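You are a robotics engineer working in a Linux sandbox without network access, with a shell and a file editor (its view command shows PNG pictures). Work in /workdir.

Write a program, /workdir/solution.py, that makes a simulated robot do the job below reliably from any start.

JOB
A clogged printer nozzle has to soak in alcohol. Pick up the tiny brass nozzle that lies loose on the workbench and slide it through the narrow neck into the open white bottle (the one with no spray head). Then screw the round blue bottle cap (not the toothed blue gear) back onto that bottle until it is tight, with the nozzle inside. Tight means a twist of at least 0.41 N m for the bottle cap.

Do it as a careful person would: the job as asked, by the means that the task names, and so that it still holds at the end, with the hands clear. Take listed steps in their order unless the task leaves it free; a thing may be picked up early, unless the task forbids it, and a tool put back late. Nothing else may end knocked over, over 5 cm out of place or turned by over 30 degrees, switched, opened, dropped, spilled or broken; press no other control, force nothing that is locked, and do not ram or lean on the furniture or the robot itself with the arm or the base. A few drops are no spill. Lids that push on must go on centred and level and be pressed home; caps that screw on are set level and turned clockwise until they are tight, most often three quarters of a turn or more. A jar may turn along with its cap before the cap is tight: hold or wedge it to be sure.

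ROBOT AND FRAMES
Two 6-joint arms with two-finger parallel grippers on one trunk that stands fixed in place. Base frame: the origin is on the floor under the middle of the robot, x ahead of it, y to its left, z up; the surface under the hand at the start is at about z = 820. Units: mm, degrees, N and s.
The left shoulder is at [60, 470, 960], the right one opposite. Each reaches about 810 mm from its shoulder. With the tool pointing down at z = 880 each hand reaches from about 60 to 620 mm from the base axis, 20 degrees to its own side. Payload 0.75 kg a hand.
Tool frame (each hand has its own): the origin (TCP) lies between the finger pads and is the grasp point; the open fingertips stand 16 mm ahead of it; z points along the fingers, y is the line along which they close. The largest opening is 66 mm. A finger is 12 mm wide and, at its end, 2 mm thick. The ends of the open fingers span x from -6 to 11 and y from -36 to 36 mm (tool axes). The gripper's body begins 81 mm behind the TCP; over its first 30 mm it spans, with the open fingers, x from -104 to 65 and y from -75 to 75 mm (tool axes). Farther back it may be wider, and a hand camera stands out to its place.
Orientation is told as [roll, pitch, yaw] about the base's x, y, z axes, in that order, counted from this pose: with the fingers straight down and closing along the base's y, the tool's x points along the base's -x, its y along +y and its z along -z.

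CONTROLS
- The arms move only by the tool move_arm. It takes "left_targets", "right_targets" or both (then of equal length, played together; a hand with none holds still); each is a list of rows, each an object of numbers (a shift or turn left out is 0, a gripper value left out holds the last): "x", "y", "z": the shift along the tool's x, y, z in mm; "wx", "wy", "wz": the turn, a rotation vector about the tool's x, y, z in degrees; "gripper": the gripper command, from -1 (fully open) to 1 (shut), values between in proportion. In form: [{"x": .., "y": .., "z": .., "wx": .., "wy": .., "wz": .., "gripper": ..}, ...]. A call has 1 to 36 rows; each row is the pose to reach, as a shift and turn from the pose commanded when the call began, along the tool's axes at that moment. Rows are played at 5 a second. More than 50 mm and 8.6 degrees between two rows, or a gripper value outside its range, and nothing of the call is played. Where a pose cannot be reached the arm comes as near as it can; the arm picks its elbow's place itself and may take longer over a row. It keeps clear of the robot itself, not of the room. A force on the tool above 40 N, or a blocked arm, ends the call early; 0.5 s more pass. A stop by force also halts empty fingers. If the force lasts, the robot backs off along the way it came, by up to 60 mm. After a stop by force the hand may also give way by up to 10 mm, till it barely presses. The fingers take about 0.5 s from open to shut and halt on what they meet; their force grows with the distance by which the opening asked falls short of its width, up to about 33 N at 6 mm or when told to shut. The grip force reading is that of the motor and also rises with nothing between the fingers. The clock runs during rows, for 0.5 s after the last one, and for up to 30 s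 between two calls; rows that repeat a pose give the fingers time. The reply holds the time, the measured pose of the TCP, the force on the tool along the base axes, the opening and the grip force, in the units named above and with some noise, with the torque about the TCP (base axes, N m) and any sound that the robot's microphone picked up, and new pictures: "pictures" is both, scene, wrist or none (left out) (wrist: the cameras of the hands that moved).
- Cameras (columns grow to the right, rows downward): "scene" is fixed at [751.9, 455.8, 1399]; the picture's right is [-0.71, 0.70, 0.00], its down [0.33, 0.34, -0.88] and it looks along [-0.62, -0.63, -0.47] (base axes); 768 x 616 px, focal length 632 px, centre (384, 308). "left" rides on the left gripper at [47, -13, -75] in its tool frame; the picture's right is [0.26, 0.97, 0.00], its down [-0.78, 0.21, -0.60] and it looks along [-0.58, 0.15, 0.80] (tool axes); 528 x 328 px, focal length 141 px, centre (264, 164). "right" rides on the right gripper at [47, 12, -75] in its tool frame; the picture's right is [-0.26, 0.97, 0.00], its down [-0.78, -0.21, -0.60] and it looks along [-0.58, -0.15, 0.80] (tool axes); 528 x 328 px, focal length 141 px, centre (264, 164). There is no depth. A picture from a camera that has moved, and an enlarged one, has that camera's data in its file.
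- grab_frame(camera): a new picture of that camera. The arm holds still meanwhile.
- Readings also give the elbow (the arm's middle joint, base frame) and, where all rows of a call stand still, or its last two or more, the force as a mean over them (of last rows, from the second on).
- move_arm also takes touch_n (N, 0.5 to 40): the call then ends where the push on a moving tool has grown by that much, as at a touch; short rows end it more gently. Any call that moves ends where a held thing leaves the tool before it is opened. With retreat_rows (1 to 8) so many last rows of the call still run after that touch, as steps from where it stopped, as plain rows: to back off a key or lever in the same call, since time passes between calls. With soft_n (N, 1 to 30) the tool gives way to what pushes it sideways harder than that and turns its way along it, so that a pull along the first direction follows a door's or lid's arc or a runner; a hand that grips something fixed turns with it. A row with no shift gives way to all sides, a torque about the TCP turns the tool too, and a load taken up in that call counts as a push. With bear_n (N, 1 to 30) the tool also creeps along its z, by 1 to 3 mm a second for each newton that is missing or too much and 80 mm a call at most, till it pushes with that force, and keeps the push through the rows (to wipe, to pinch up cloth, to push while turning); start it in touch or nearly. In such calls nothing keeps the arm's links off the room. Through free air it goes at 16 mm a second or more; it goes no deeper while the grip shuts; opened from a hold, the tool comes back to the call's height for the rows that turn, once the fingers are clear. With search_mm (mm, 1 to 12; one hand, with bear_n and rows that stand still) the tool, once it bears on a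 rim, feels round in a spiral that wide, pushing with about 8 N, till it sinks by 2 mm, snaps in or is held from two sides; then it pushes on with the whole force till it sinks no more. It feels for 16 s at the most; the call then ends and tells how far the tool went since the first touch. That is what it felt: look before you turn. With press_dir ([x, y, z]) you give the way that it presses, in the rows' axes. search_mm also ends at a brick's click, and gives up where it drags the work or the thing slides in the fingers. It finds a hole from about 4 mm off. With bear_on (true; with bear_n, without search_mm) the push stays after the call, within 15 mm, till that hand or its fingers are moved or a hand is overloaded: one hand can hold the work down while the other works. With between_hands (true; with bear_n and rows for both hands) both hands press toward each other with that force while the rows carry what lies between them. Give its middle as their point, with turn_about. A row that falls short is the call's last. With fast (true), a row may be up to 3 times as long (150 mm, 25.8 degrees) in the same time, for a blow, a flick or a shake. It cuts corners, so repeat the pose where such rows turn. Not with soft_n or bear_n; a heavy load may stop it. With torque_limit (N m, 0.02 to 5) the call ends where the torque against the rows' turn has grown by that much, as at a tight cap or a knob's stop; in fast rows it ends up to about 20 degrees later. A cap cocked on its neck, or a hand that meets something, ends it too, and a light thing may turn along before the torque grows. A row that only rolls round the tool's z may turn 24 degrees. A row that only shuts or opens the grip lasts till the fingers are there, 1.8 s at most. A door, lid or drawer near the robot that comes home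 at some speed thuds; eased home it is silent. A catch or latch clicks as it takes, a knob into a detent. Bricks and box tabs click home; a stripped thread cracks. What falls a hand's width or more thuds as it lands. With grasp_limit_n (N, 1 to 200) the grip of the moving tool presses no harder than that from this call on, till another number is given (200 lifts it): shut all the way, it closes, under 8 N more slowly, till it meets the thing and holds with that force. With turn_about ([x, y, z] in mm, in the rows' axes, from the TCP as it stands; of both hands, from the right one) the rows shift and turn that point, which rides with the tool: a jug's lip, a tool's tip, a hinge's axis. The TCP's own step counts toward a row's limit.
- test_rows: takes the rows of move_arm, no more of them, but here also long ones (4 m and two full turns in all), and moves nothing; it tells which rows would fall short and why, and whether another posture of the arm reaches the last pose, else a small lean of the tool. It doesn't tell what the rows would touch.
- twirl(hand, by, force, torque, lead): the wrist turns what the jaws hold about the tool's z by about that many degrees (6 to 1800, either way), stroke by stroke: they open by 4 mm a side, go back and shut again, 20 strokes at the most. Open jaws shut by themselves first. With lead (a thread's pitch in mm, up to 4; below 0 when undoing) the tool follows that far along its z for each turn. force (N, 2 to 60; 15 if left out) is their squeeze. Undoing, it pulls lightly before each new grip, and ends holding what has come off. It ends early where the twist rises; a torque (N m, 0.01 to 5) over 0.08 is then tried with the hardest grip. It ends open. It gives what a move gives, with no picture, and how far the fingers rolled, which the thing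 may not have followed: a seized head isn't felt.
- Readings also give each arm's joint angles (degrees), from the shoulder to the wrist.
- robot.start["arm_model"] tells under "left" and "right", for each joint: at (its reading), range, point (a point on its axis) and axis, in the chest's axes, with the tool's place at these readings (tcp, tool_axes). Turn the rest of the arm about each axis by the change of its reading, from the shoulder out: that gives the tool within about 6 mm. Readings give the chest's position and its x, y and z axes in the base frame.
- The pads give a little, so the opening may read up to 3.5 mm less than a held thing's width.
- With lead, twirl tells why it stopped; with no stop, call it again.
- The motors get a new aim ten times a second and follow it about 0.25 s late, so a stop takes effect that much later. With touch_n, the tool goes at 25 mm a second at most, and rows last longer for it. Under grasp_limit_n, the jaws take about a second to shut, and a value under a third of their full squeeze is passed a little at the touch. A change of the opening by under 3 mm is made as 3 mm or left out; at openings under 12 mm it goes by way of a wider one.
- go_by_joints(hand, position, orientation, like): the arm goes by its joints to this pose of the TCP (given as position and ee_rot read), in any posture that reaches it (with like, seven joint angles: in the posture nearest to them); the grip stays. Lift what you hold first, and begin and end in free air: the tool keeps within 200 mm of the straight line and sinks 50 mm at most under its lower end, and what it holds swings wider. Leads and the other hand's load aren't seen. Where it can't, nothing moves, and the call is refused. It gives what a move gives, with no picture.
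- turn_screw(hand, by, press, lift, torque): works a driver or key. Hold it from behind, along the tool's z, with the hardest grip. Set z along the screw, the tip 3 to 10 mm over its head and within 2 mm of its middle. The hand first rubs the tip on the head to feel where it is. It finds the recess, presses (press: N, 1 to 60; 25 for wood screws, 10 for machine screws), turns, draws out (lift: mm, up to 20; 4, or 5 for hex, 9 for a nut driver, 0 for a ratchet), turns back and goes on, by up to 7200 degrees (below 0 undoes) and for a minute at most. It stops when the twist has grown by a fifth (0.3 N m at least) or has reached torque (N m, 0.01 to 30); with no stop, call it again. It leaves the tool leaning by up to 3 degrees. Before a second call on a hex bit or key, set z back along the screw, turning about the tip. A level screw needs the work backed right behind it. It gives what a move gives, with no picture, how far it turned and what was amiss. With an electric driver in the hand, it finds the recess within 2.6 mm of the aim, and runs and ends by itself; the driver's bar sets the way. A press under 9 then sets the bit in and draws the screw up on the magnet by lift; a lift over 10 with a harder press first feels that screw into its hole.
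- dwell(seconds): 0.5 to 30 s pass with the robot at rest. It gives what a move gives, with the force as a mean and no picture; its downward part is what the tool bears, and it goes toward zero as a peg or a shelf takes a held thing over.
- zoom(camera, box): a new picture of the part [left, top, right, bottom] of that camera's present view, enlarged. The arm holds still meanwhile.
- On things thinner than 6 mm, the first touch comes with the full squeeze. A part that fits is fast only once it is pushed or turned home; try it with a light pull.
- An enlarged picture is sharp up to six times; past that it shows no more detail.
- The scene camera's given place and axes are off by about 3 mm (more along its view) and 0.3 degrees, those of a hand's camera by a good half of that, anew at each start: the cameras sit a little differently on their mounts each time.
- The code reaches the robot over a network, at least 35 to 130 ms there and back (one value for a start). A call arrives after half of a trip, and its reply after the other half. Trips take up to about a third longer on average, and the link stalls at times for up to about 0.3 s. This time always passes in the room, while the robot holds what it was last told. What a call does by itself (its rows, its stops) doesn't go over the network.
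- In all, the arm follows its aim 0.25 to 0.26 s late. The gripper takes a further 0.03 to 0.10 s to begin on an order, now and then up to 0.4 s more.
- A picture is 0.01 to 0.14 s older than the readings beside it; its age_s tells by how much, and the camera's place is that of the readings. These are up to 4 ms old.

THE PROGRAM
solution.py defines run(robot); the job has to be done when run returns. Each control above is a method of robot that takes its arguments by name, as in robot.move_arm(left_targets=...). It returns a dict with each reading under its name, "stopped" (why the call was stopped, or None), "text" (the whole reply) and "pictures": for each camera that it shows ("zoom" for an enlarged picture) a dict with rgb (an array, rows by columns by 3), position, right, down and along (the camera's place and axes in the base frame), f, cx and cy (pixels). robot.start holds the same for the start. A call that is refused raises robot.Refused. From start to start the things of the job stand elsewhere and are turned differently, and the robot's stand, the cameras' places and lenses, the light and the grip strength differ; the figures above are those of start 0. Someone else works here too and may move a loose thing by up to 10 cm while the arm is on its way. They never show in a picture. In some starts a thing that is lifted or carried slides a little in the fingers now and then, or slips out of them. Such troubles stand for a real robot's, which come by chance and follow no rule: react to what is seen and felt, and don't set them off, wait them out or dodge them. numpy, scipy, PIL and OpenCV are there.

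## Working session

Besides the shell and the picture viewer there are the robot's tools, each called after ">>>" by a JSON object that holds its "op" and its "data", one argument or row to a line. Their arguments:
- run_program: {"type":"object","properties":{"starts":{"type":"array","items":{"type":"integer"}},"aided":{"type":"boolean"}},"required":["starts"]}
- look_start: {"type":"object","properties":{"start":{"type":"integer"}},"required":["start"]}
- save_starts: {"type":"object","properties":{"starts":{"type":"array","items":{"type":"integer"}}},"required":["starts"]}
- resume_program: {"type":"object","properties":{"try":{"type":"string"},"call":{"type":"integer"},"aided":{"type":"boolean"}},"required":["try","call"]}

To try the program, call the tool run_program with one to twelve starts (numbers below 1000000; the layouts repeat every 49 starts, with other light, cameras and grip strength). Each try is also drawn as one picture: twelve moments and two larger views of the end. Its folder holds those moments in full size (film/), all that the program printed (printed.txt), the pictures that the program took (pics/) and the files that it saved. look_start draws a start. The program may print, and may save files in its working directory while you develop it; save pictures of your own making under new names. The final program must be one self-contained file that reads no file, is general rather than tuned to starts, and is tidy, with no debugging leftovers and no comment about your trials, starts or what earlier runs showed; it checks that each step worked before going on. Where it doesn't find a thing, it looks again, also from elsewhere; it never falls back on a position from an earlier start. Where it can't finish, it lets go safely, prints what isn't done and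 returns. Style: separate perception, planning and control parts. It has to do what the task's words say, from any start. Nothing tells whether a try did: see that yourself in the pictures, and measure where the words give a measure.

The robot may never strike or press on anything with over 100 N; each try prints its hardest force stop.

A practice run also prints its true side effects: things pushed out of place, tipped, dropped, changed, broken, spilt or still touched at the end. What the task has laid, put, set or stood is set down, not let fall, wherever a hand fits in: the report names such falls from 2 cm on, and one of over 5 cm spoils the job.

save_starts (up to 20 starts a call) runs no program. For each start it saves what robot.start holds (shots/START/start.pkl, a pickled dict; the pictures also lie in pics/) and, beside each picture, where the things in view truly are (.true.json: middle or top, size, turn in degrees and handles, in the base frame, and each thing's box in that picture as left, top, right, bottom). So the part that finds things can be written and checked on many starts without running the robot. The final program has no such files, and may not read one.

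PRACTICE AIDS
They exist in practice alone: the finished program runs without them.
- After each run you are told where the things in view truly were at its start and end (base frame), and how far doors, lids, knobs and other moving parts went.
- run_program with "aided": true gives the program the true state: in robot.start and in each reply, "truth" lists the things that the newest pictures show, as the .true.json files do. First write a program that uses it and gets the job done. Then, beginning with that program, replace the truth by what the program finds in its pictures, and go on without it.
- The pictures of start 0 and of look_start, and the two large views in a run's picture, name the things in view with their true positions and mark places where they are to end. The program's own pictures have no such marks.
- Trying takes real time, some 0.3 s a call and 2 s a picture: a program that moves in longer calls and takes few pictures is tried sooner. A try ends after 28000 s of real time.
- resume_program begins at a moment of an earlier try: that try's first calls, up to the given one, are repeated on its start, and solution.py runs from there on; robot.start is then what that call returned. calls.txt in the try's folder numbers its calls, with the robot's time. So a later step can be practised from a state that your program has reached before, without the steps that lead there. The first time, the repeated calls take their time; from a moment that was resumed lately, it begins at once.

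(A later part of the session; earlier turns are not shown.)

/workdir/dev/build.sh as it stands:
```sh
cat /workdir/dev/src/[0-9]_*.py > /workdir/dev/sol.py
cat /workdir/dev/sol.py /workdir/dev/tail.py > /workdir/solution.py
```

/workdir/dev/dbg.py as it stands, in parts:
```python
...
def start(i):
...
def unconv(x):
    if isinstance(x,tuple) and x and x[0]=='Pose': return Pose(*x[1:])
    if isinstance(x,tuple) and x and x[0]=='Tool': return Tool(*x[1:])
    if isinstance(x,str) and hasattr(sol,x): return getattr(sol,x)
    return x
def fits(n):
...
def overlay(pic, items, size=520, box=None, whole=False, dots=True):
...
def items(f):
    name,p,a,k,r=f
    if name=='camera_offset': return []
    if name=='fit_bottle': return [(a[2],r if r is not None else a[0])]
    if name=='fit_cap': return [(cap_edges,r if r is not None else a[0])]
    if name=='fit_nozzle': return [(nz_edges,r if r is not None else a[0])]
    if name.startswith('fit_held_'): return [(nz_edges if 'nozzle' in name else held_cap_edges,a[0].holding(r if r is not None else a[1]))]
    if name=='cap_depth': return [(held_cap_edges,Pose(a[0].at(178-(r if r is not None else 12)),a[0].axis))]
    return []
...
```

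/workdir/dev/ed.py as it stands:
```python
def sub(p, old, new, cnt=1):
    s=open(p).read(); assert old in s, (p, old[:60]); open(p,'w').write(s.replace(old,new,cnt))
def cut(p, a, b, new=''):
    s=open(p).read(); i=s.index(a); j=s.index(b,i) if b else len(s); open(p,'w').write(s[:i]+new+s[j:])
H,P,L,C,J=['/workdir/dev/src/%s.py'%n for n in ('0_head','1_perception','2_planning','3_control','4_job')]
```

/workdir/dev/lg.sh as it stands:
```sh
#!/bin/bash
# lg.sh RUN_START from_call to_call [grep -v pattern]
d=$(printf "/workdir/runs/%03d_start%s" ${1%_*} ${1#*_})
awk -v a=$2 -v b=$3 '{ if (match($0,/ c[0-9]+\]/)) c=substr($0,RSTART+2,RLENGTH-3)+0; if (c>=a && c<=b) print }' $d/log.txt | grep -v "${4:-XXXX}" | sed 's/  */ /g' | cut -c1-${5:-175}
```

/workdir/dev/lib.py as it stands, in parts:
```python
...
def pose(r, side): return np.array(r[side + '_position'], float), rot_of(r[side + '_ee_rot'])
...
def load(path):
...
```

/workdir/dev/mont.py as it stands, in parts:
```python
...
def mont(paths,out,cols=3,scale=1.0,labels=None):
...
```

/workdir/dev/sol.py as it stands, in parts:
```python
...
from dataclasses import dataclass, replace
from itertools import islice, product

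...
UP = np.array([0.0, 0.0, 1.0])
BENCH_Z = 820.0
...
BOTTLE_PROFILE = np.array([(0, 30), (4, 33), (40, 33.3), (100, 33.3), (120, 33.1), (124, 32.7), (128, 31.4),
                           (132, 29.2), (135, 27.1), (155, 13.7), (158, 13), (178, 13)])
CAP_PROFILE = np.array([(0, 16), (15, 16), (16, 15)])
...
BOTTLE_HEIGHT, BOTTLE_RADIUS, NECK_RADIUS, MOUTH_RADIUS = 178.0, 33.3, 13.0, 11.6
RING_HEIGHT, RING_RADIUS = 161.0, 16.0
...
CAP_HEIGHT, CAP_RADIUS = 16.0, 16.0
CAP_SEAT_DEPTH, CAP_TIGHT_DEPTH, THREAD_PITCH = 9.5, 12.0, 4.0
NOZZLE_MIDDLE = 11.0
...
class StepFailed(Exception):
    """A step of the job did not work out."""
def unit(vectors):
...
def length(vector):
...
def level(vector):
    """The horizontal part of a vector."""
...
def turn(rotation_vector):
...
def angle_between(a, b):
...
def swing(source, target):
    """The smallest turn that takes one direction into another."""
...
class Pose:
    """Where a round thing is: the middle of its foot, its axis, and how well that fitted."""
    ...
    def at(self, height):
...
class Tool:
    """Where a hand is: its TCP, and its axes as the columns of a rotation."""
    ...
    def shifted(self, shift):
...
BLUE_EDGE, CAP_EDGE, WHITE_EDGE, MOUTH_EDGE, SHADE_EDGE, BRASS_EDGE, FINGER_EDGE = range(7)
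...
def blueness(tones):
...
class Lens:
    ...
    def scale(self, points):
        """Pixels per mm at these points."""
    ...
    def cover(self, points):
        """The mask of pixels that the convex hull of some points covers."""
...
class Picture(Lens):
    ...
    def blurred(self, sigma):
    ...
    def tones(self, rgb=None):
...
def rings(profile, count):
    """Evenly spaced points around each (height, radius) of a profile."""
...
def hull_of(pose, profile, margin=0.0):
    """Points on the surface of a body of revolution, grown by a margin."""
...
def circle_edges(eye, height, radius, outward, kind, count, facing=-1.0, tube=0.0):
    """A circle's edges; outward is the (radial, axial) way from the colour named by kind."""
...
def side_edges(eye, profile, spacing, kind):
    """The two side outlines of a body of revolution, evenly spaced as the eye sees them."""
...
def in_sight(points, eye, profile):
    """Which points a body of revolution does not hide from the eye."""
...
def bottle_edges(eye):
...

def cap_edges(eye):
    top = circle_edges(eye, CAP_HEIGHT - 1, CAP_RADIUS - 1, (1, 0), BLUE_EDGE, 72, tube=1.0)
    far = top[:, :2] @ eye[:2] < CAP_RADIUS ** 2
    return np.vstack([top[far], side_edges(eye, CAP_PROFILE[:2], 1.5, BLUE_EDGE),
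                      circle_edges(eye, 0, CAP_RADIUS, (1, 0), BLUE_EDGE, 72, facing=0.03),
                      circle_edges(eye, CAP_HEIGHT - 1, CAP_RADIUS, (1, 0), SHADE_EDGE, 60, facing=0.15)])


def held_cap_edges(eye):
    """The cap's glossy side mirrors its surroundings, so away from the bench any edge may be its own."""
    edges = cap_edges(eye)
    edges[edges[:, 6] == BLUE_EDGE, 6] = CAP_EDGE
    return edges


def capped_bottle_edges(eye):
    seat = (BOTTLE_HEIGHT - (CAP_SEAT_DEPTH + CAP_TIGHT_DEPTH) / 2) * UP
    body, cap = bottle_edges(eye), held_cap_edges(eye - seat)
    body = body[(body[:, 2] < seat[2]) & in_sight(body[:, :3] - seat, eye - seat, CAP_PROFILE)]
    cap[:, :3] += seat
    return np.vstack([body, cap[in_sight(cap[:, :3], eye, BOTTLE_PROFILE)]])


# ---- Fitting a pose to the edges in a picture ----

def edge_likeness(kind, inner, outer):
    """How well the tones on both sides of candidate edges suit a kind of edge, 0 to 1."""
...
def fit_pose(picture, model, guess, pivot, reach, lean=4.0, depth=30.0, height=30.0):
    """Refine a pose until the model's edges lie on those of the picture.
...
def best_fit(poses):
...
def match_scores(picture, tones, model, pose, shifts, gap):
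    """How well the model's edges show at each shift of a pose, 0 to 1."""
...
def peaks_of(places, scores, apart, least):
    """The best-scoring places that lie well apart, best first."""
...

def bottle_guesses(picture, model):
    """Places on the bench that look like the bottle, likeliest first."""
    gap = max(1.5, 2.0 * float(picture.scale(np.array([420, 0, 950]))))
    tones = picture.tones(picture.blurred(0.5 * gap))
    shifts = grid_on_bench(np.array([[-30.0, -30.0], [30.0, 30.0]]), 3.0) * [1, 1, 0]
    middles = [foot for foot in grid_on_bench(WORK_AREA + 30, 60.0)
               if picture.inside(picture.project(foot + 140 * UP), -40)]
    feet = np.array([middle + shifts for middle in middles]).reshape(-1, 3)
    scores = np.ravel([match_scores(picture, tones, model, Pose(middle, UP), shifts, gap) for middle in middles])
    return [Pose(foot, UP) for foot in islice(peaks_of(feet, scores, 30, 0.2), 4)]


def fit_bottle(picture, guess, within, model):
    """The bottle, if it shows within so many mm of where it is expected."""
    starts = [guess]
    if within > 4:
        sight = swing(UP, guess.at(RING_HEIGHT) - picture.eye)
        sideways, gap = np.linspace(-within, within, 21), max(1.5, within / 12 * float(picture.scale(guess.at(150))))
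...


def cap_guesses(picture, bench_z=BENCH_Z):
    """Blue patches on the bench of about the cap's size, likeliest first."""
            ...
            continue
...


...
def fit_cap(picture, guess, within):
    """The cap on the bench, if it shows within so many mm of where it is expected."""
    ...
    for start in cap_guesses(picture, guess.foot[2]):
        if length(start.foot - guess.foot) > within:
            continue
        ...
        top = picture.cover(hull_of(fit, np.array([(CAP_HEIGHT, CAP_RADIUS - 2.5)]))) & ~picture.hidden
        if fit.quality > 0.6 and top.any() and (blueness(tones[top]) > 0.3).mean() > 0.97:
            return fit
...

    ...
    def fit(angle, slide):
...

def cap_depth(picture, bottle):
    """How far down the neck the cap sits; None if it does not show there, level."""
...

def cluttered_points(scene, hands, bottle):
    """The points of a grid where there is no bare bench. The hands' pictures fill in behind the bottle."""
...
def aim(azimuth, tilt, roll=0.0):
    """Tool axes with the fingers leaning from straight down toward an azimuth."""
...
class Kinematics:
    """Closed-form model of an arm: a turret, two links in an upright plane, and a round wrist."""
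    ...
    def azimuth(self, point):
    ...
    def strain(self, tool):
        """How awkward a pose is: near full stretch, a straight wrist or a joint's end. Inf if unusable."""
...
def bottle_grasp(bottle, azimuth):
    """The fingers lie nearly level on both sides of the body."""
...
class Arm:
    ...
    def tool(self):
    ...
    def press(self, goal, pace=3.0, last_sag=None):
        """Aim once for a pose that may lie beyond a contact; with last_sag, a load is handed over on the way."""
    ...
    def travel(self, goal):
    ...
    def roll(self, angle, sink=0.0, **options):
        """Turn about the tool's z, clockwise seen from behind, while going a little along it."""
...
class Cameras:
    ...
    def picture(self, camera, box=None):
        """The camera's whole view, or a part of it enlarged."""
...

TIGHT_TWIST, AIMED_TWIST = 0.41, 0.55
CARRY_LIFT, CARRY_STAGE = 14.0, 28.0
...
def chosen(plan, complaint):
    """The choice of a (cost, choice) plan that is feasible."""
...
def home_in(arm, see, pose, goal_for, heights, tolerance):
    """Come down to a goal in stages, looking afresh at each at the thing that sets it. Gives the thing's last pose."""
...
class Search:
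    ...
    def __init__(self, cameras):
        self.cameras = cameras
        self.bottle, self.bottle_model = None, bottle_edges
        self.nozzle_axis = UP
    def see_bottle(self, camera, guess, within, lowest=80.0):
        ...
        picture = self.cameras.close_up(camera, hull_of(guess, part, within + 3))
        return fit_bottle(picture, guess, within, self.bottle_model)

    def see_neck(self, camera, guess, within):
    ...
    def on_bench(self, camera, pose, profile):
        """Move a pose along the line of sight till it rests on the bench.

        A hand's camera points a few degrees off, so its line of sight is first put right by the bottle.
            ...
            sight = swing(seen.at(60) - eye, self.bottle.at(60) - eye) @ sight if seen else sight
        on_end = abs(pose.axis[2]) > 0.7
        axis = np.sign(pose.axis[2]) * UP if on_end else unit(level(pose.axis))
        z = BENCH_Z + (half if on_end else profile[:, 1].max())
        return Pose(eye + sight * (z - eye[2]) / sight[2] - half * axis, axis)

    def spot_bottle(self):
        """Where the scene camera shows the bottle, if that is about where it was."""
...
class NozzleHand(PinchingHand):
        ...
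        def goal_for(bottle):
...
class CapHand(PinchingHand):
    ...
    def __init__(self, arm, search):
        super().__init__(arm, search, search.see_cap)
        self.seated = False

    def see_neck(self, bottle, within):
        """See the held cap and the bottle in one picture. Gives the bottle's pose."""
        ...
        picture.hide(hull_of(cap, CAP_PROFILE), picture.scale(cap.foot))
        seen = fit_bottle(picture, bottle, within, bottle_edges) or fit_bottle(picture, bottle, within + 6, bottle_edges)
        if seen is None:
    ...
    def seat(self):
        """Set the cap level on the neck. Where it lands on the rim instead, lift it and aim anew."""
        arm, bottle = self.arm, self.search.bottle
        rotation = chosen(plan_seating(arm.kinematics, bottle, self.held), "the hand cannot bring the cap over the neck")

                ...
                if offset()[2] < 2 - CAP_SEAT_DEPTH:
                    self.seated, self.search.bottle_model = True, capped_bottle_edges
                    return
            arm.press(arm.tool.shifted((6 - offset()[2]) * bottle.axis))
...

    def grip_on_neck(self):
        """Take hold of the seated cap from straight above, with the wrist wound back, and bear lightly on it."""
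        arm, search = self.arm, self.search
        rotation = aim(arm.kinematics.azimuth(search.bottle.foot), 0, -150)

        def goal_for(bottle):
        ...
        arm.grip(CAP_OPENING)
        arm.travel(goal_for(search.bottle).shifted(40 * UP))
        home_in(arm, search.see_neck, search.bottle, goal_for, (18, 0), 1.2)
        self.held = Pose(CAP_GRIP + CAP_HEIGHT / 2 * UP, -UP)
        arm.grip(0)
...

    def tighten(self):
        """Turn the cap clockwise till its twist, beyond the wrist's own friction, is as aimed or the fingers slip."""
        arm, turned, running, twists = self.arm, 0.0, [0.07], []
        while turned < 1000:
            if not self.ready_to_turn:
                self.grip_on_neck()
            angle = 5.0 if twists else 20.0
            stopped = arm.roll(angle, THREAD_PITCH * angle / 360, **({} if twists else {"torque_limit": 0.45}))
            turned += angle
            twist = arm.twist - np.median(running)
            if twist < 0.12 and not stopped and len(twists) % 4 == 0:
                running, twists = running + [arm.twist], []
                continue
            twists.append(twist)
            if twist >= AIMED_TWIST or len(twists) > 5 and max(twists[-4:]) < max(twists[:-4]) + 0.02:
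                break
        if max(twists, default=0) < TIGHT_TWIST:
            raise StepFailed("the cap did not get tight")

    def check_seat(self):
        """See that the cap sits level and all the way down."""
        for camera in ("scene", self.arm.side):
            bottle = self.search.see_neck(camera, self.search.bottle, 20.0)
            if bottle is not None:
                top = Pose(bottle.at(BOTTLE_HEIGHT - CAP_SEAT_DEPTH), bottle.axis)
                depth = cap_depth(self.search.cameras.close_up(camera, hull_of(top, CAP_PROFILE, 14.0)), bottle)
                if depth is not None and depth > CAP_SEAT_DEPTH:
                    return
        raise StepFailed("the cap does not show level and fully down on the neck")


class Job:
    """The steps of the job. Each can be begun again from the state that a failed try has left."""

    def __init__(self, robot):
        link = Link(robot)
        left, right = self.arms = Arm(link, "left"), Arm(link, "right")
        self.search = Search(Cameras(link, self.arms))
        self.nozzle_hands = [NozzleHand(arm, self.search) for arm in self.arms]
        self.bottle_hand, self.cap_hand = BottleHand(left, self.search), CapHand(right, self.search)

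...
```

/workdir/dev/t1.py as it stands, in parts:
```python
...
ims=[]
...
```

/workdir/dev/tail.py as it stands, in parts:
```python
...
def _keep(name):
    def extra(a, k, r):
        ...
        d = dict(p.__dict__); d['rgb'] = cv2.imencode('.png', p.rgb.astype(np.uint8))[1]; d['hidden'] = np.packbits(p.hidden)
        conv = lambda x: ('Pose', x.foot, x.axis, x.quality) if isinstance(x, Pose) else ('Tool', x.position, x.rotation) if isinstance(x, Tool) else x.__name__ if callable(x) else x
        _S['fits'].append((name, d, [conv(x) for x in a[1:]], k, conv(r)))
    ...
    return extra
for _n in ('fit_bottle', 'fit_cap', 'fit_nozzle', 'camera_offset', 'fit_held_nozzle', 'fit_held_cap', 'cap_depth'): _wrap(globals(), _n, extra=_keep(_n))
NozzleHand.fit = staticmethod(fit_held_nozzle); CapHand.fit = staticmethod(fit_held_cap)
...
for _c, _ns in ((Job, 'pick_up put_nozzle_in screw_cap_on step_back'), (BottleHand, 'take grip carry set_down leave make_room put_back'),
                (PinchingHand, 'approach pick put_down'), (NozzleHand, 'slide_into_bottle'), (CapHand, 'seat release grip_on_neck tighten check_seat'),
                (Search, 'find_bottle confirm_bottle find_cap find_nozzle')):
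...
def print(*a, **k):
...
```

View /workdir/dev/m1.png

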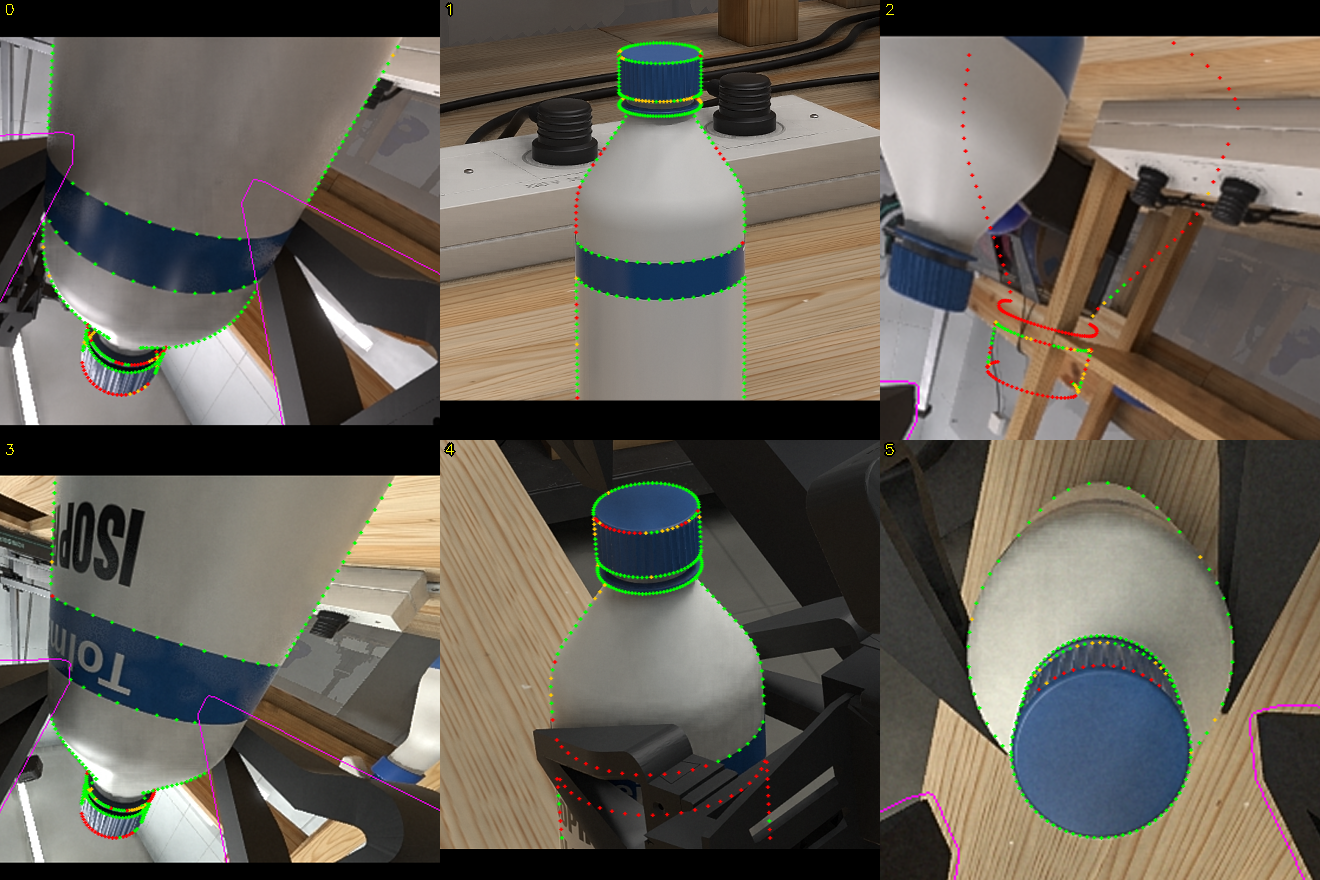

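```bash
cd /workdir/dev && cat > e1.py <<'E'
from ed import *
cut(P,'def capped_bottle_edges(eye):','''

# ---- Fitting a pose''','''def capped_bottle_edges(depth, eye):
    seat = (BOTTLE_HEIGHT - depth) * UP
    body, cap = bottle_edges(eye), held_cap_edges(eye - seat)
    body = body[(body[:, 2] < seat[2]) & in_sight(body[:, :3] - seat, eye - seat, CAP_PROFILE)]
    cap[:, :3] += seat
    return np.vstack([body, cap[in_sight(cap[:, :3], eye, BOTTLE_PROFILE)]])


OPEN_BOTTLE = (bottle_edges,)
CAPPED_BOTTLE = tuple(partial(capped_bottle_edges, depth) for depth in np.linspace(CAP_TIGHT_DEPTH, CAP_SEAT_DEPTH, 3))
''')
sub(H,'= 9.5, 12.0, 4.0','= 9.5, 12.3, 4.0')
sub(H,'from itertools','from functools import partial\nfrom itertools')
cut(P,'def fit_bottle(picture','def cap_guesses','''def fit_bottle(picture, guess, within, models):
    """The bottle, if one of its models shows within so many mm of where it is expected."""
    starts = [guess]
    if within > 4:
        sight = swing(UP, guess.at(RING_HEIGHT) - picture.eye)
        sideways, gap = np.linspace(-within, within, 21), max(1.5, within / 12 * float(picture.scale(guess.at(150))))
        shifts = np.stack(np.meshgrid(sideways, sideways, sideways[::3]), -1).reshape(-1, 3) @ sight.T
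        scores = match_scores(picture, picture.tones(picture.blurred(0.5 * gap)), models[0], guess, shifts, gap)
        starts = [Pose(foot, guess.axis) for foot in islice(peaks_of(guess.foot + shifts, scores, 8, 0.12), 6)]
    best = best_fit(fit_pose(picture, models[0], start, RING_HEIGHT, 4.0) for start in starts)
    for leans in ((0, 3, -3), (0, 7, -7)):
        if best and 0.2 < best.quality < (0.85 if leans[1] < 5 else 0.65):
            axes = [turn([a, b, 0]) @ best.axis for a, b in product(leans, leans) if not a * b or leans[1] > 5]
            starts = [Pose(best.at(RING_HEIGHT) - RING_HEIGHT * axis, axis) for axis in axes]
            best = best_fit([best, *(fit_pose(picture, models[0], start, RING_HEIGHT, 2.5) for start in starts)])
    best = best and best_fit([best, *(fit_pose(picture, model, best, RING_HEIGHT, 2.0) for model in models[1:])])
    return best if best and best.quality > 0.5 else None


''')
cut(P,'def cap_depth(picture','def cluttered_points')
E
python e1.py && cat src/[0-9]_*.py > sol.py && cat > t2.py <<'E'
from dbg import *
import sol_prev, time, re
rng=np.random.default_rng(0)
cases=[]
for run in ('24_16','24_19','24_11','22_12','23_2','23_5'):
    F=fits(run); seen={}
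    for i,(name,p,a,k,r) in enumerate(F):
        if name!='fit_bottle' or r is None: continue
        capped=a[2].__name__!='bottle_edges'; kind=(capped,'scene' if p.size[0]>600 else 'top' if p.eye[2]>1040 else 'side', a[1]>4)
        if a[1]>4 and seen.get(kind,0)<2: seen[kind]=seen.get(kind,0)+1; cases.append((run,i,p,r,capped,kind[1]))
pickle.dump(cases,open('/tmp/cases.pkl','wb')); print(len(cases))
import collections
for label,f in (('old',lambda p,g,w,c: sol_prev.fit_bottle(p,sol_prev.Pose(g.foot,g.axis),w,sol_prev.capped_bottle_edges if c else sol_prev.bottle_edges)),('new',lambda p,g,w,c: fit_bottle(p,g,w,CAPPED_BOTTLE if c else OPEN_BOTTLE))):
    rng=np.random.default_rng(0); R=collections.defaultdict(list); t0=time.time()
    for run,i,p,r,c,view in cases:
        for _ in range(4):
            ax=turn(unit([*rng.normal(size=2),0])*rng.uniform(3,9 if view!='scene' else 3))@r.axis
            g=Pose(r.at(161)+unit(rng.normal(size=3))*rng.uniform(8,24)-161*ax,ax)
            n=f(p,g,25.0,c)
            R[c,view].append('-' if n is None else 'o' if length(n.at(170)-r.at(170))<(2.5 if view!='scene' else 9) and angle_between(n.axis,r.axis)<3 else 'X')
    print(label,'%.1fs each'%((time.time()-t0)/len(cases)/4)); [print('  ',k,''.join(v)) for k,v in sorted(R.items())]
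E
python t2.py
```

```text
48
old 0.5s each
   (False, 'scene') oooooooooooooooooooooooooooooooooooooooooooooooo
   (False, 'side') ooXXX-o-XooooooooooooXXooooooooooXoo
   (False, 'top') ooooooooooooooo-oooooooooooooooooooooooooooooooo
   (True, 'scene') -o--ooooooooooXX
   (True, 'side') Xo--oXoo-o---oo-
   (True, 'top') ooooooooooooooooo---oooooooo
new 0.7s each
   (False, 'scene') oooooooooooooooooooooooooooooooooooooooooooooooo
   (False, 'side') ooXX-oo-XooXooooooooooXooooooooXoXoo
   (False, 'top') oooooooooooooooooooooooooooooooooooooooooooooooo
   (True, 'scene') XXXXXXXXooooooXo
   (True, 'side') XXXXXXXXooo-o-o-
   (True, 'top') ooooooooooooooooooXoXoXXoooo
```

```bash
cd /workdir/dev && cat > t3.py <<'E'
from dbg import *
import collections
cases=pickle.load(open('/tmp/cases.pkl','rb'))
rng=np.random.default_rng(0); R=collections.defaultdict(list); ims=[]; labels=[]
for run,i,p,r,c,view in cases:
    if view=='scene' and not c or view=='top' and not c: continue
    M=CAPPED_BOTTLE if c else OPEN_BOTTLE
    res=[fit_bottle(p,r,4.0,M)]
    for _ in range(4):
        ax=turn(unit([*rng.normal(size=2),0])*rng.uniform(3,9 if view!='scene' else 3))@r.axis
        g=Pose(r.at(161)+unit(rng.normal(size=3))*rng.uniform(8,24)-161*ax,ax)
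        res.append(fit_bottle(p,g,25.0,M))
    ref=best_fit(x for x in res if x)
    s=['-' if n is None else 'o' if length(n.at(170)-ref.at(170))<(2.5 if view!='scene' else 9) and angle_between(n.axis,ref.axis)<3 else 'X(%.1f %.1f q%.2f)'%(length(n.at(170)-ref.at(170)),angle_between(n.axis,ref.axis),n.quality) for n in res]
    if set(s)!={'o'}:
        print(run,i,c,view,'ref q%.2f'%ref.quality,*s)
        bad=[n for n,x in zip(res,s) if x[0]=='X']
        if len(ims)<6: ims.append(overlay(p,[(M[0],bad[0] if bad else ref)],420)); labels.append('%s %d %s'%(run,i,'bad' if bad else 'ref'))
mont(ims,'m1.png',3,labels=labels)
E
python t3.py
```

```text
24_16 33 False side ref q0.95 o o o X(3.2 2.5 q0.90) o
24_16 82 True top ref q0.77 o o X(4.0 2.2 q0.74) X(4.3 1.8 q0.77) o
24_16 197 True side ref q0.64 o X(2.4 11.1 q0.56) X(2.7 1.2 q0.61) o X(2.9 1.3 q0.60)
24_16 209 True side ref q0.71 X(6.0 10.0 q0.61) X(6.4 2.0 q0.65) X(6.3 11.4 q0.62) o o
24_19 98 True side ref q0.62 o o - o -
23_2 24 False side ref q0.94 o o X(4.3 4.9 q0.85) o o
23_5 29 False side ref q0.94 X(2.9 2.9 q0.90) o X(4.1 4.7 q0.88) o X(3.6 3.6 q0.91)
```

View /workdir/dev/m1.png

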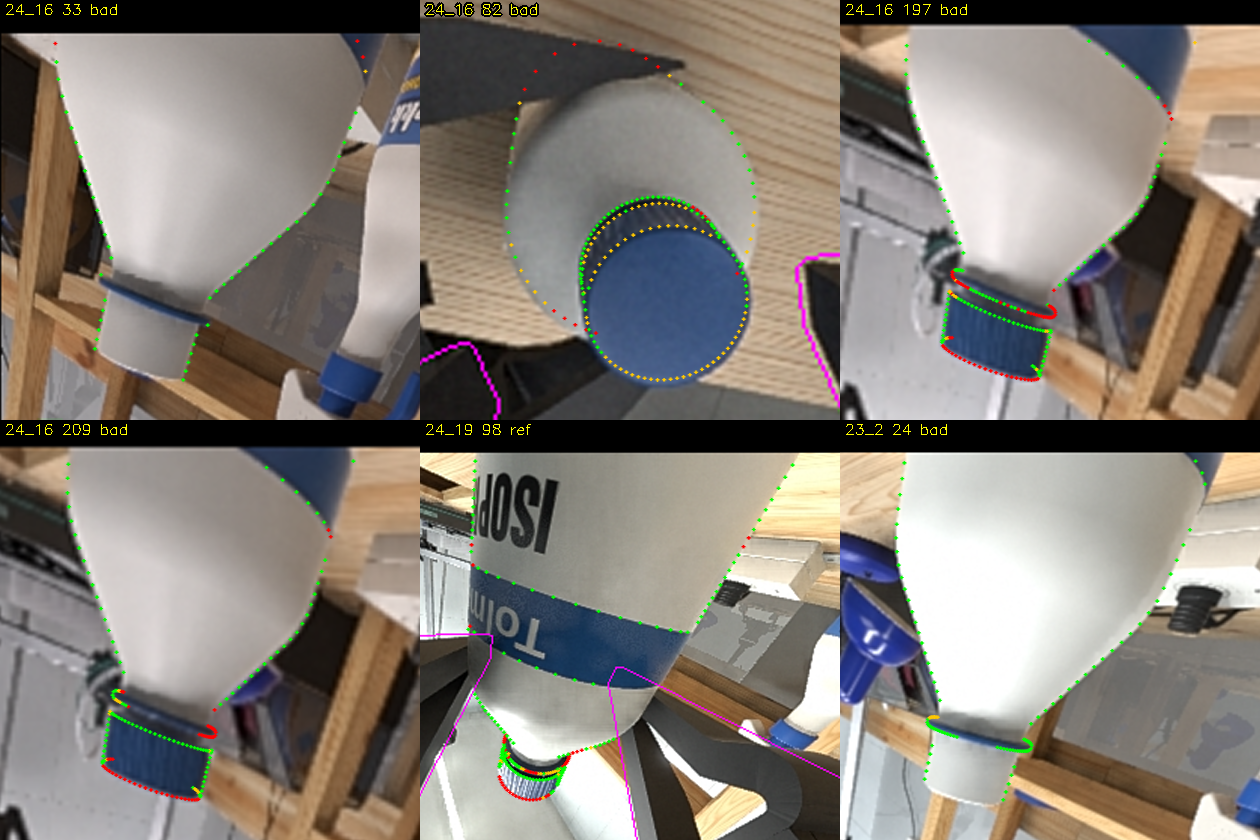

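```bash
cd /workdir/dev && cat > e1.py <<'E'
from ed import *
cut(P,'def cap_edges(eye):','def held_cap_edges','''def cap_edges(eye):
    rim = CAP_HEIGHT - 1
    lower = [side_edges(eye, CAP_PROFILE[:2], 1.5, BLUE_EDGE), circle_edges(eye, 0, CAP_RADIUS, (0, -1), BLUE_EDGE, 72, 0.03)]
    if eye[2] < rim:
        return np.vstack([*lower, circle_edges(eye, rim, CAP_RADIUS - 1, (0, 1), BLUE_EDGE, 72, 0.03, tube=1.0)])
    top = circle_edges(eye, rim, CAP_RADIUS - 1, (1, 0), BLUE_EDGE, 72, tube=1.0)
    return np.vstack([*lower, top[top[:, :2] @ eye[:2] < CAP_RADIUS ** 2],
                      circle_edges(eye, rim, CAP_RADIUS, (1, 0), SHADE_EDGE, 60, 0.15)])


''')
sub(P,'''    for leans in ((0, 3, -3), (0, 7, -7)):
        if best and 0.2 < best.quality < (0.85 if leans[1] < 5 else 0.65):
            axes = [turn([a, b, 0]) @ best.axis for a, b in product(leans, leans) if not a * b or leans[1] > 5]
''','''    for lean, ways, good_enough in ((3, 4, 0.85), (7, 8, 0.65)):
        if best and 0.2 < best.quality < good_enough:
            axes = [turn(leaning) @ best.axis for leaning in rings([(0, lean)], ways)]
''')
sub(P,"def bottle_guesses(picture, model):","def bottle_guesses(picture, models):")
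sub(P,"match_scores(picture, tones, model, Pose(middle, UP), shifts, gap)","match_scores(picture, tones, models[0], Pose(middle, UP), shifts, gap)")
s=open(J).read()
s=s.replace("self.bottle, self.bottle_model = None, bottle_edges","self.bottle, self.bottle_models = None, OPEN_BOTTLE").replace("self.bottle_model)","self.bottle_models)")
s=s.replace("fit_bottle(picture, bottle, within, bottle_edges) or fit_bottle(picture, bottle, within + 6, bottle_edges)","fit_bottle(picture, bottle, within, OPEN_BOTTLE) or fit_bottle(picture, bottle, within + 6, OPEN_BOTTLE)")
open(J,'w').write(s)
sub(J,'''        self.seated = False

''','''        self.seated, self.turned = False, 0.0
        self.offset, self.bottle_axis = np.zeros(3), UP

    @property
    def bottle(self):
        """The bottle in this arm's own terms, as far as they were learnt when the cap was set on."""
        return Pose(self.search.bottle.foot + self.offset, self.bottle_axis)

''')
sub(J,"        arm, bottle = self.arm, self.search.bottle\n        rotation = chosen(plan_seating","        arm, bottle = self.arm, self.bottle\n        rotation = chosen(plan_seating")
sub(J,'''                    self.seated, self.search.bottle_model = True, capped_bottle_edges
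''','''                    self.seated, self.turned, self.search.bottle_models = True, 0.0, CAPPED_BOTTLE
                    self.offset, self.bottle_axis = bottle.foot - self.search.bottle.foot, bottle.axis
''')
sub(J,'''        arm.travel(goal_for(search.bottle).shifted(40 * UP))
        home_in(arm, search.see_neck, search.bottle, goal_for, (18, 0), 1.2)
''','''        arm.travel(goal_for(self.bottle).shifted(40 * UP))
        home_in(arm, search.see_neck, self.bottle, goal_for, (18, 0), 1.2)
''')
sub(J,'''    def grip_on_neck(self):
        """Take hold of the seated cap from straight above, with the wrist wound back, and bear lightly on it."""
        arm, search = self.arm, self.search
        rotation = aim(arm.kinematics.azimuth(search.bottle.foot), 0, -150)
''','''    def grip_on_neck(self, roll):
        """Take hold of the seated cap from straight above, with the wrist wound to an angle, and bear lightly on it."""
        arm, search = self.arm, self.search
        rotation = aim(arm.kinematics.azimuth(search.bottle.foot), 0, roll)
''')
cut(J,'''    def tighten(self):''','''class Job:''','''    def tighten(self):
        """Turn the cap clockwise till its twist, beyond the wrist's own friction, is as aimed or the fingers slip."""
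        arm, running, twists = self.arm, [0.07], []
        while self.turned < 1500:
            if not self.ready_to_turn:
                self.grip_on_neck(-150)
            angle = 5.0 if twists else 20.0
            stopped = arm.roll(angle, THREAD_PITCH * angle / 360, **({} if twists else {"torque_limit": 0.45}))
            self.turned += angle
            twist = arm.twist - np.median(running)
            if twist < 0.12 and not stopped and len(twists) % 4 == 0:
                running, twists = running + [arm.twist], []
                continue
            if twist > 0.25 and self.turned < LEAST_TURN:
                break
            twists.append(twist)
            if twist >= AIMED_TWIST or len(twists) > 5 and max(twists[-4:]) < max(twists[:-4]) + 0.02:
                break
        if not LEAST_TURN <= self.turned < 1500:
            self.take_off()
            raise StepFailed("the cap did not run onto the thread")
        if max(twists) < TIGHT_TWIST:
            raise StepFailed("the cap did not get tight")

    def take_off(self):
        """Undo the cap and lift it, so that it can be set on anew."""
        arm, back = self.arm, min(self.turned, 270) + 25
        if arm.roll_angle - back < -155:
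            self.grip_on_neck(150)
        arm.roll(-back, -THREAD_PITCH * back / 360)
        arm.press(arm.tool.shifted(25 * UP))
        if self.holding:
            self.seated, self.search.bottle_models = False, OPEN_BOTTLE

    def check_seat(self):
        """See that the cap sits level and down on the neck."""
        if not (self.search.see_neck(self.arm.side, self.bottle, 12.0) or self.search.spot_bottle()):
            raise StepFailed("the cap does not show level and down on the neck")


''')
sub(J,"TIGHT_TWIST, AIMED_TWIST = 0.41, 0.55","TIGHT_TWIST, AIMED_TWIST, LEAST_TURN = 0.41, 0.55, 140.0")
sub(J,'''        on_end = abs(pose.axis[2]) > 0.7
        axis = np.sign(pose.axis[2]) * UP if on_end else unit(level(pose.axis))
        z = BENCH_Z + (half if on_end else profile[:, 1].max())
        return Pose(eye + sight * (z - eye[2]) / sight[2] - half * axis, axis)
''','''        on_end = abs(pose.axis[2]) > 0.7
        axis = np.sign(pose.axis[2]) * UP if on_end else unit(level(pose.axis))
        z = BENCH_Z + (half if on_end else profile[:, 1].max())
        middle = eye + sight * ((z - eye[2]) / sight[2] if unit(sight)[2] < -0.45 else 1)
        return Pose(level(middle) + z * UP - half * axis, axis)
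''')
sub(J,'''        """Move a pose along the line of sight till it rests on the bench.
''','''        """Rest a pose on the bench, by moving it along the line of sight unless that is too flat.
''')
sub('/workdir/dev/tail.py',", 'cap_depth'): _wrap","): _wrap")
sub('/workdir/dev/tail.py',"else x.__name__ if callable(x) else x","else 'OPEN_BOTTLE' if x is OPEN_BOTTLE else 'CAPPED_BOTTLE' if x is CAPPED_BOTTLE else x")
sub('/workdir/dev/tail.py',"tighten check_seat","tighten take_off check_seat")
sub('/workdir/dev/dbg.py',"return [(a[2],r if","return [(a[2][0] if isinstance(a[2],tuple) else a[2],r if")
sub('/workdir/dev/dbg.py',"    if isinstance(x,str) and hasattr","    if isinstance(x,str) and x=='capped_bottle_edges': return CAPPED_BOTTLE\n    if isinstance(x,str) and x=='bottle_edges': return OPEN_BOTTLE\n    if isinstance(x,str) and hasattr")
E
python e1.py && ./build.sh && cat > t4.py <<'E'
from dbg import *
import collections
R=collections.defaultdict(list); ims=[]; labels=[]
for run in ('24_16','24_19','24_10','23_0','22_12','22_17'):
    F=fits(run)
    for i,(name,p,a,k,r) in enumerate(F):
        if name=='fit_cap' and (r is not None or p.size[0]<600):
            n=fit_cap(p,*a); R[run,'cap'].append('%d:%s>%s'%(i,'-' if r is None else '%.2f'%r.quality,'-' if n is None else '%.2f'%n.quality)) if r is None or n is None or abs(r.quality-n.quality)>0.05 else 0
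            if r is None and n is None and p.eye[2]<1010 and len(ims)<6 and run in('23_0','22_12','22_17','24_19'): ims.append(overlay(p,[(cap_edges,a[0])],400,whole=True)); labels.append('%s %d'%(run,i))
        if name=='fit_bottle' and a[2] is CAPPED_BOTTLE and len(R[run,'b'])<14:
            n=fit_bottle(p,*a); R[run,'b'].append('%d%s:%s>%s'%(i,'s' if p.size[0]>600 else '','-' if r is None else '%.2f'%r.quality,'-' if n is None else '%.2f'%n.quality))
for k,v in R.items(): print(k,*v)
mont(ims,'m1.png',3,labels=labels)
E
python t4.py
```

```text
('24_16', 'cap') 22:0.71>0.82 23:0.71>0.81 24:->- 26:->-
('24_16', 'b') 81:->0.67 82:0.77>0.77 83:0.72>0.80 84:0.69>0.77 85:0.69>0.76 86s:->0.67 87:->0.72 88:0.62>0.80 89s:->0.87 90s:->0.85 91s:->0.85 92s:->- 93:0.70>0.83 94s:->0.88
('24_19', 'b') 93s:->0.70 94:0.70>0.81 96:0.68>0.81 97:->- 98:0.62>0.74 99:0.62>0.80 100:0.64>0.81 101:->- 102:0.62>0.79 103:0.63>0.83 104:0.61>0.82 105:->- 106:0.63>0.76 107:0.63>0.80
('24_10', 'cap') 27:->0.64 28:->0.64 29:->-
('24_10', 'b') 135s:->0.72 136:0.73>0.79 138:->- 139:0.56>0.71 140:0.61>0.73 141:0.62>0.79 142:0.66>0.82 143:0.63>0.80 144:0.61>0.80 145:0.63>0.79 146:0.61>0.80 147:0.64>0.80 148:0.65>0.83 149:0.63>0.80
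('23_0', 'cap') 20:->- 22:->-
('23_0', 'b') 121s:0.51>0.68 123:0.67>0.82 124:0.69>0.84 125:0.70>0.84 126:0.70>0.86 127:0.65>0.73 128:0.64>0.75 129:0.73>0.86 130:0.74>0.85 131:0.74>0.86 132:0.73>0.85 133:0.74>0.84
('22_12', 'cap') 30:->-
('22_12', 'b') 59:0.83>0.84 60:0.77>0.71 61:0.69>0.66 62:0.74>0.72 63:0.66>0.66 64:0.78>0.77 65:0.66>0.61 66s:0.55>0.81 68:0.67>0.79 69:0.63>0.78 70:0.65>0.80 71:0.64>0.80 72:0.68>0.81 73:0.67>0.82
('22_17', 'cap') 20:->- 25:0.79>1.00 26:->-
('22_17', 'b') 55s:0.51>0.70 57:0.65>0.79 58:0.61>0.78 59:0.60>0.79 60:0.63>0.80 61:0.60>0.81 62:0.64>0.81 63:0.67>0.79
```

View /workdir/dev/m1.png

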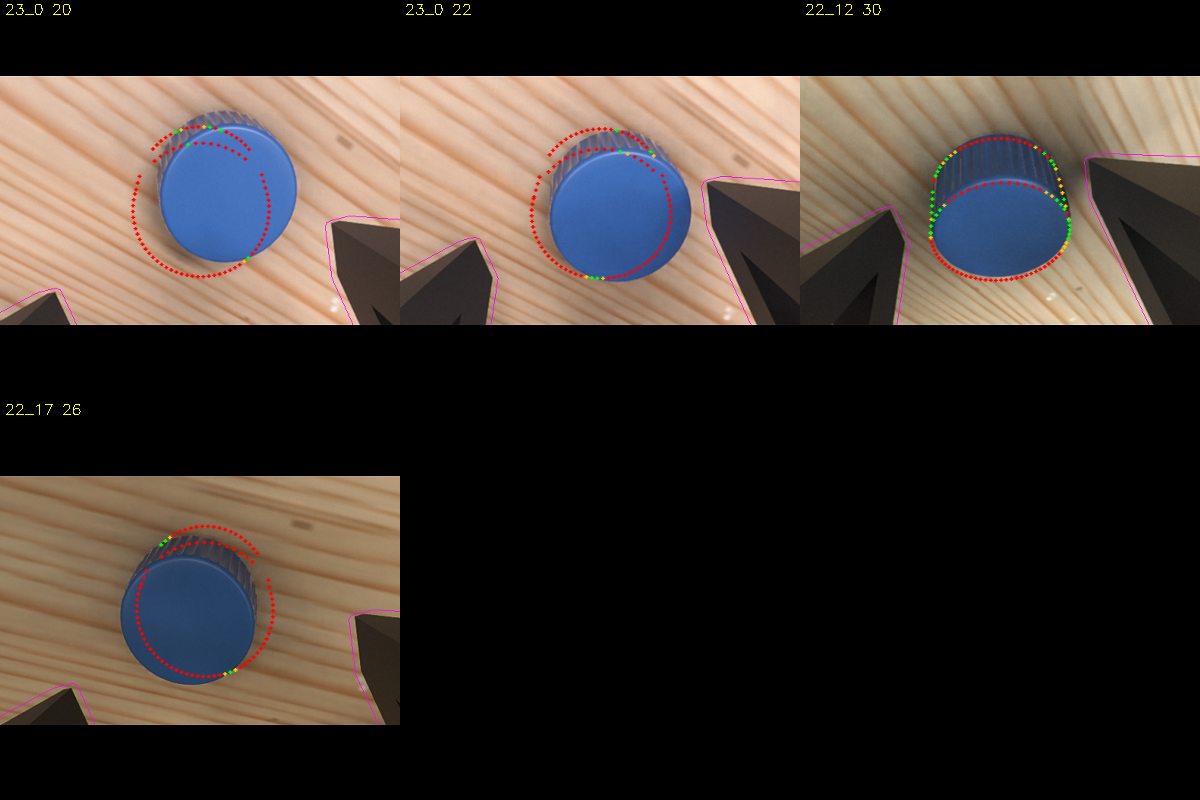

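```bash
cd /workdir/dev && cat > t4.py <<'E'
from dbg import *
F=fits('24_10'); ims=[]
for i in (27,29,30):
    name,p,a,k,r=F[i]; print(name,r)
    n=fit_cap(p,a[0],30) if name=='fit_cap' else None
    ims.append(overlay(p,[(cap_edges,n or a[0])],400,whole=n is None))
c=cv2.imread('../runs/024_start16/clutter86.png'); ims.append(cv2.resize(c,(250,400)))
mont(ims,'m1.png',4)
E
python t4.py; ./lg.sh 24_10 58 76 "TRUE\|move" 150
```

```text
fit_cap None
fit_cap None
fit_cap Pose(foot=array([405.07, -80.01, 815.38]), axis=array([-0., -0.,  1.]), quality=0.6724137931034483)
[ 64.3 c60] = fit_nozzle #20 hand None
[ 64.3 c61] = fit_nozzle #21 hand None
[ 64.3 c62] = fit_nozzle #22 hand None
[ 64.3 c63] > screw_cap_on
[ 64.3 c63] > find_bottle
[ 64.3 c64] > pick_up (.)
[ 64.3 c64] > find_cap
[ 64.3 c66] = find_cap Pose([408.1 -72.9 820. ] [ 0. 0. 57.3] q0.00)
[ 64.3 c66] = plan (1.32, R[z[ 0. 0. -57.3] x[ 56.2 -11.2 0. ]])
[ 64.3 c66] = plan (1.32, R[z[ 0. 0. -57.3] x[ 56.2 -11.2 0. ]])
[ 64.3 c66] > approach Pose([408.1 -72.9 820. ] [ 0. 0. 57.3] q0.00)
[ 64.3 c66] = plan (1.32, R[z[ 0. 0. -57.3] x[ 56.2 -11.2 0. ]])
[ 67.6 c67] grip r 50.0 -> 50.0 force 0.0
[ 73.4 c69] > confirm_bottle
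[ 78.4 c74] = camera_offset #26 hand [-0.3 0.5 1.3]
[ 78.4 c75] = fit_cap #27 hand None
[ 78.4 c75] = approach False
[ 78.4 c75] > find_cap right
```

View /workdir/dev/m1.png

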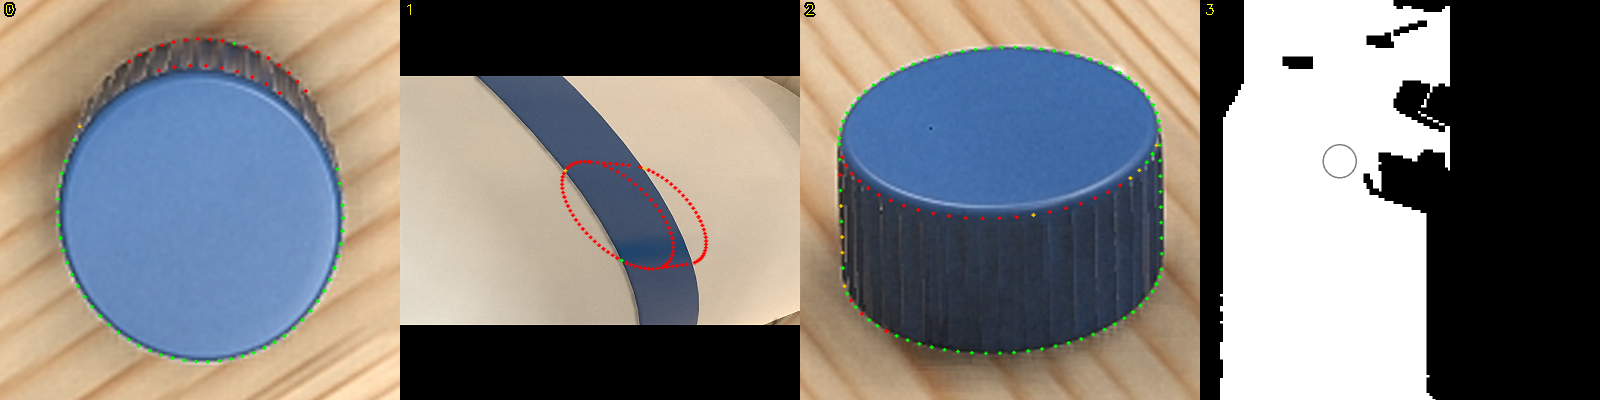

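```bash
cd /workdir/dev && cp sol.py sol_prev.py && cat > e1.py <<'E'
from ed import *
cut(P,'def cap_edges(eye):','def capped_bottle_edges','''def cap_edges(eye):
    """The cap's glossy side mirrors its surroundings, so any edge may be one of the side's."""
    rim = CAP_HEIGHT - 1
    side = [side_edges(eye, CAP_PROFILE[:2], 1.5, CAP_EDGE), circle_edges(eye, 0, CAP_RADIUS, (0, -1), CAP_EDGE, 72, 0.03)]
    if eye[2] < rim:
        return np.vstack([*side, circle_edges(eye, rim, CAP_RADIUS - 1, (0, 1), CAP_EDGE, 72, 0.03, tube=1.0)])
    top = circle_edges(eye, rim, CAP_RADIUS - 1, (1, 0), BLUE_EDGE, 72, tube=1.0)
    return np.vstack([*side, top[top[:, :2] @ eye[:2] < CAP_RADIUS ** 2],
                      circle_edges(eye, rim, CAP_RADIUS, (1, 0), SHADE_EDGE, 60, 0.15)])


def held_cap_edges(eye):
    """Away from the bench, the top may also stand against something dark or blue."""
    edges = cap_edges(eye)
    edges[edges[:, 6] == BLUE_EDGE, 6] = CAP_EDGE
    return edges


''')
sub(P,"if length(start.foot - guess.foot) > within:","if length(start.foot - guess.foot) > within + 8:")
sub(P,"if fit.quality > 0.6 and top.any()","if fit.quality > 0.55 and top.any()")
E
python e1.py && ./build.sh && cat > t4.py <<'E'
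from dbg import *
import sol_prev
rows=[]; neg=[]
for d in sorted(glob.glob('/workdir/runs/02[234]*')):
    run=d[-20:].split('/')[-1].lstrip('0').replace('start','')
    for i,(name,p,a,k,r) in enumerate(fits(run)):
        if name=='fit_cap':
            o=sol_prev.fit_cap(p,sol_prev.Pose(a[0].foot,a[0].axis),a[1]+8); n=fit_cap(p,*a)
            if o is not None and n is not None: rows.append((o.quality,n.quality,length(o.at(8)-n.at(8)),angle_between(o.axis,n.axis)))
            elif o is not None or n is not None: print(run,i,o and o.quality,n and (n.foot,n.quality))
            else:
                for g in cap_guesses(p,a[0].foot[2]):
                    if length(g.foot-a[0].foot)<a[1]+8:
                        f=fit_pose(p, cap_edges, g, 8, 5.0, lean=3.0, height=8.0); top = p.cover(hull_of(f, np.array([(CAP_HEIGHT, CAP_RADIUS - 2.5)]))) & ~p.hidden
                        neg.append((round(f.quality,2),round(float((blueness(p.tones()[top]) > 0.3).mean()),2),run,i))
print(np.percentile(rows,[0,5,50,95,100],axis=0)); print(sorted(neg)[::-1][:12])
s,T=start(16); KL,KR=Kinematics(s,'left'),Kinematics(s,'right')
for y in (60,30,0,-30,-60):
    print(y,['%.1f/%.1f'%(KL.strain(bottle_grasp(Pose(np.array([x,y,820.]),UP),KL.azimuth(np.array([x,y,820.])))),KR.strain(Tool(np.array([x,y,820+223.]),aim(KR.azimuth(np.array([x,y,820.])),0)))) for x in (280,310,340,370,400,430)])
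E
python t4.py
```

```text
22_17 21 0.746031746031746 None
[[0.61 0.7  0.   0.  ]
 [0.7  0.74 0.   0.  ]
 [0.88 0.92 0.02 0.05]
 [0.98 1.   0.26 0.25]
 [1.   1.   3.54 3.08]]
[(0.49, 0.92, '23_4', 24), (0.41, 1.0, '22_17', 20), (0.37, 1.0, '22_12', 21), (0.37, 0.76, '24_19', 20), (0.31, 1.0, '23_11', 66), (0.31, 1.0, '23_11', 57), (0.29, 1.0, '23_11', 84), (0.29, 1.0, '23_11', 48), (0.27, 1.0, '23_11', 75), (0.25, 1.0, '23_11', 38), (0.25, 0.97, '24_11', 20), (0.23, 0.97, '23_11', 17)]
60 ['0.0/inf', '0.0/inf', '0.0/inf', '0.0/inf', '0.0/inf', '0.0/inf']
30 ['0.0/inf', '0.0/inf', '0.0/inf', '0.0/inf', '0.0/inf', '0.0/inf']
0 ['0.0/2.3', '0.0/inf', '0.0/inf', '0.0/inf', '0.0/inf', '0.0/inf']
-30 ['0.0/0.5', '0.0/1.3', '0.0/2.5', '0.0/inf', '0.0/inf', '0.0/inf']
-60 ['0.0/0.0', '0.0/0.2', '0.0/0.7', '0.0/1.9', '0.0/inf', '0.0/inf']
```

```bash
cd /workdir/dev && cat > t4.py <<'E'
from dbg import *
ims=[]
for run,i in (('22_17',20),('22_17',21),('22_12',21),('23_4',24)):
    name,p,a,k,r=fits(run)[i]
    g=[g for g in cap_guesses(p,a[0].foot[2]) if length(g.foot-a[0].foot)<a[1]+8][0]
    f=fit_pose(p, cap_edges, g, 8, 5.0, lean=3.0, height=8.0); print(g,f,p.eye)
    ims.append(overlay(p,[(cap_edges,f)],380))
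mont(ims,'m1.png',4)
E
python t4.py
```

```text
Pose(foot=array([733.24, 392.98, 820.  ]), axis=array([0., 0., 1.]), quality=np.float64(0.923516688973982)) Pose(foot=array([732.09, 393.23, 822.14]), axis=array([-0.01, -0.  ,  1.  ]), quality=0.4144144144144144) [ 286.22  382.67 1194.48]
Pose(foot=array([ 410.17, -145.79,  820.  ]), axis=array([0., 0., 1.]), quality=np.float64(0.5385287102284173)) Pose(foot=array([ 411.25, -151.61,  820.14]), axis=array([-0.  , -0.01,  1.  ]), quality=0.24675324675324675) [ 286.22  382.67 1194.48]
Pose(foot=array([691.02, 451.3 , 820.  ]), axis=array([0., 0., 1.]), quality=np.float64(0.6463324439929624)) Pose(foot=array([690.4 , 450.56, 822.24]), axis=array([ 0.  , -0.02,  1.  ]), quality=0.3739130434782609) [ 246.3 -626.  1273.9]
Pose(foot=array([336.38, -88.73, 820.  ]), axis=array([0., 0., 1.]), quality=np.float64(0.9557788081316894)) Pose(foot=array([338.22, -91.3 , 821.55]), axis=array([ 0.01, -0.02,  1.  ]), quality=0.49107142857142855) [ 279.34  387.26 1199.27]
```

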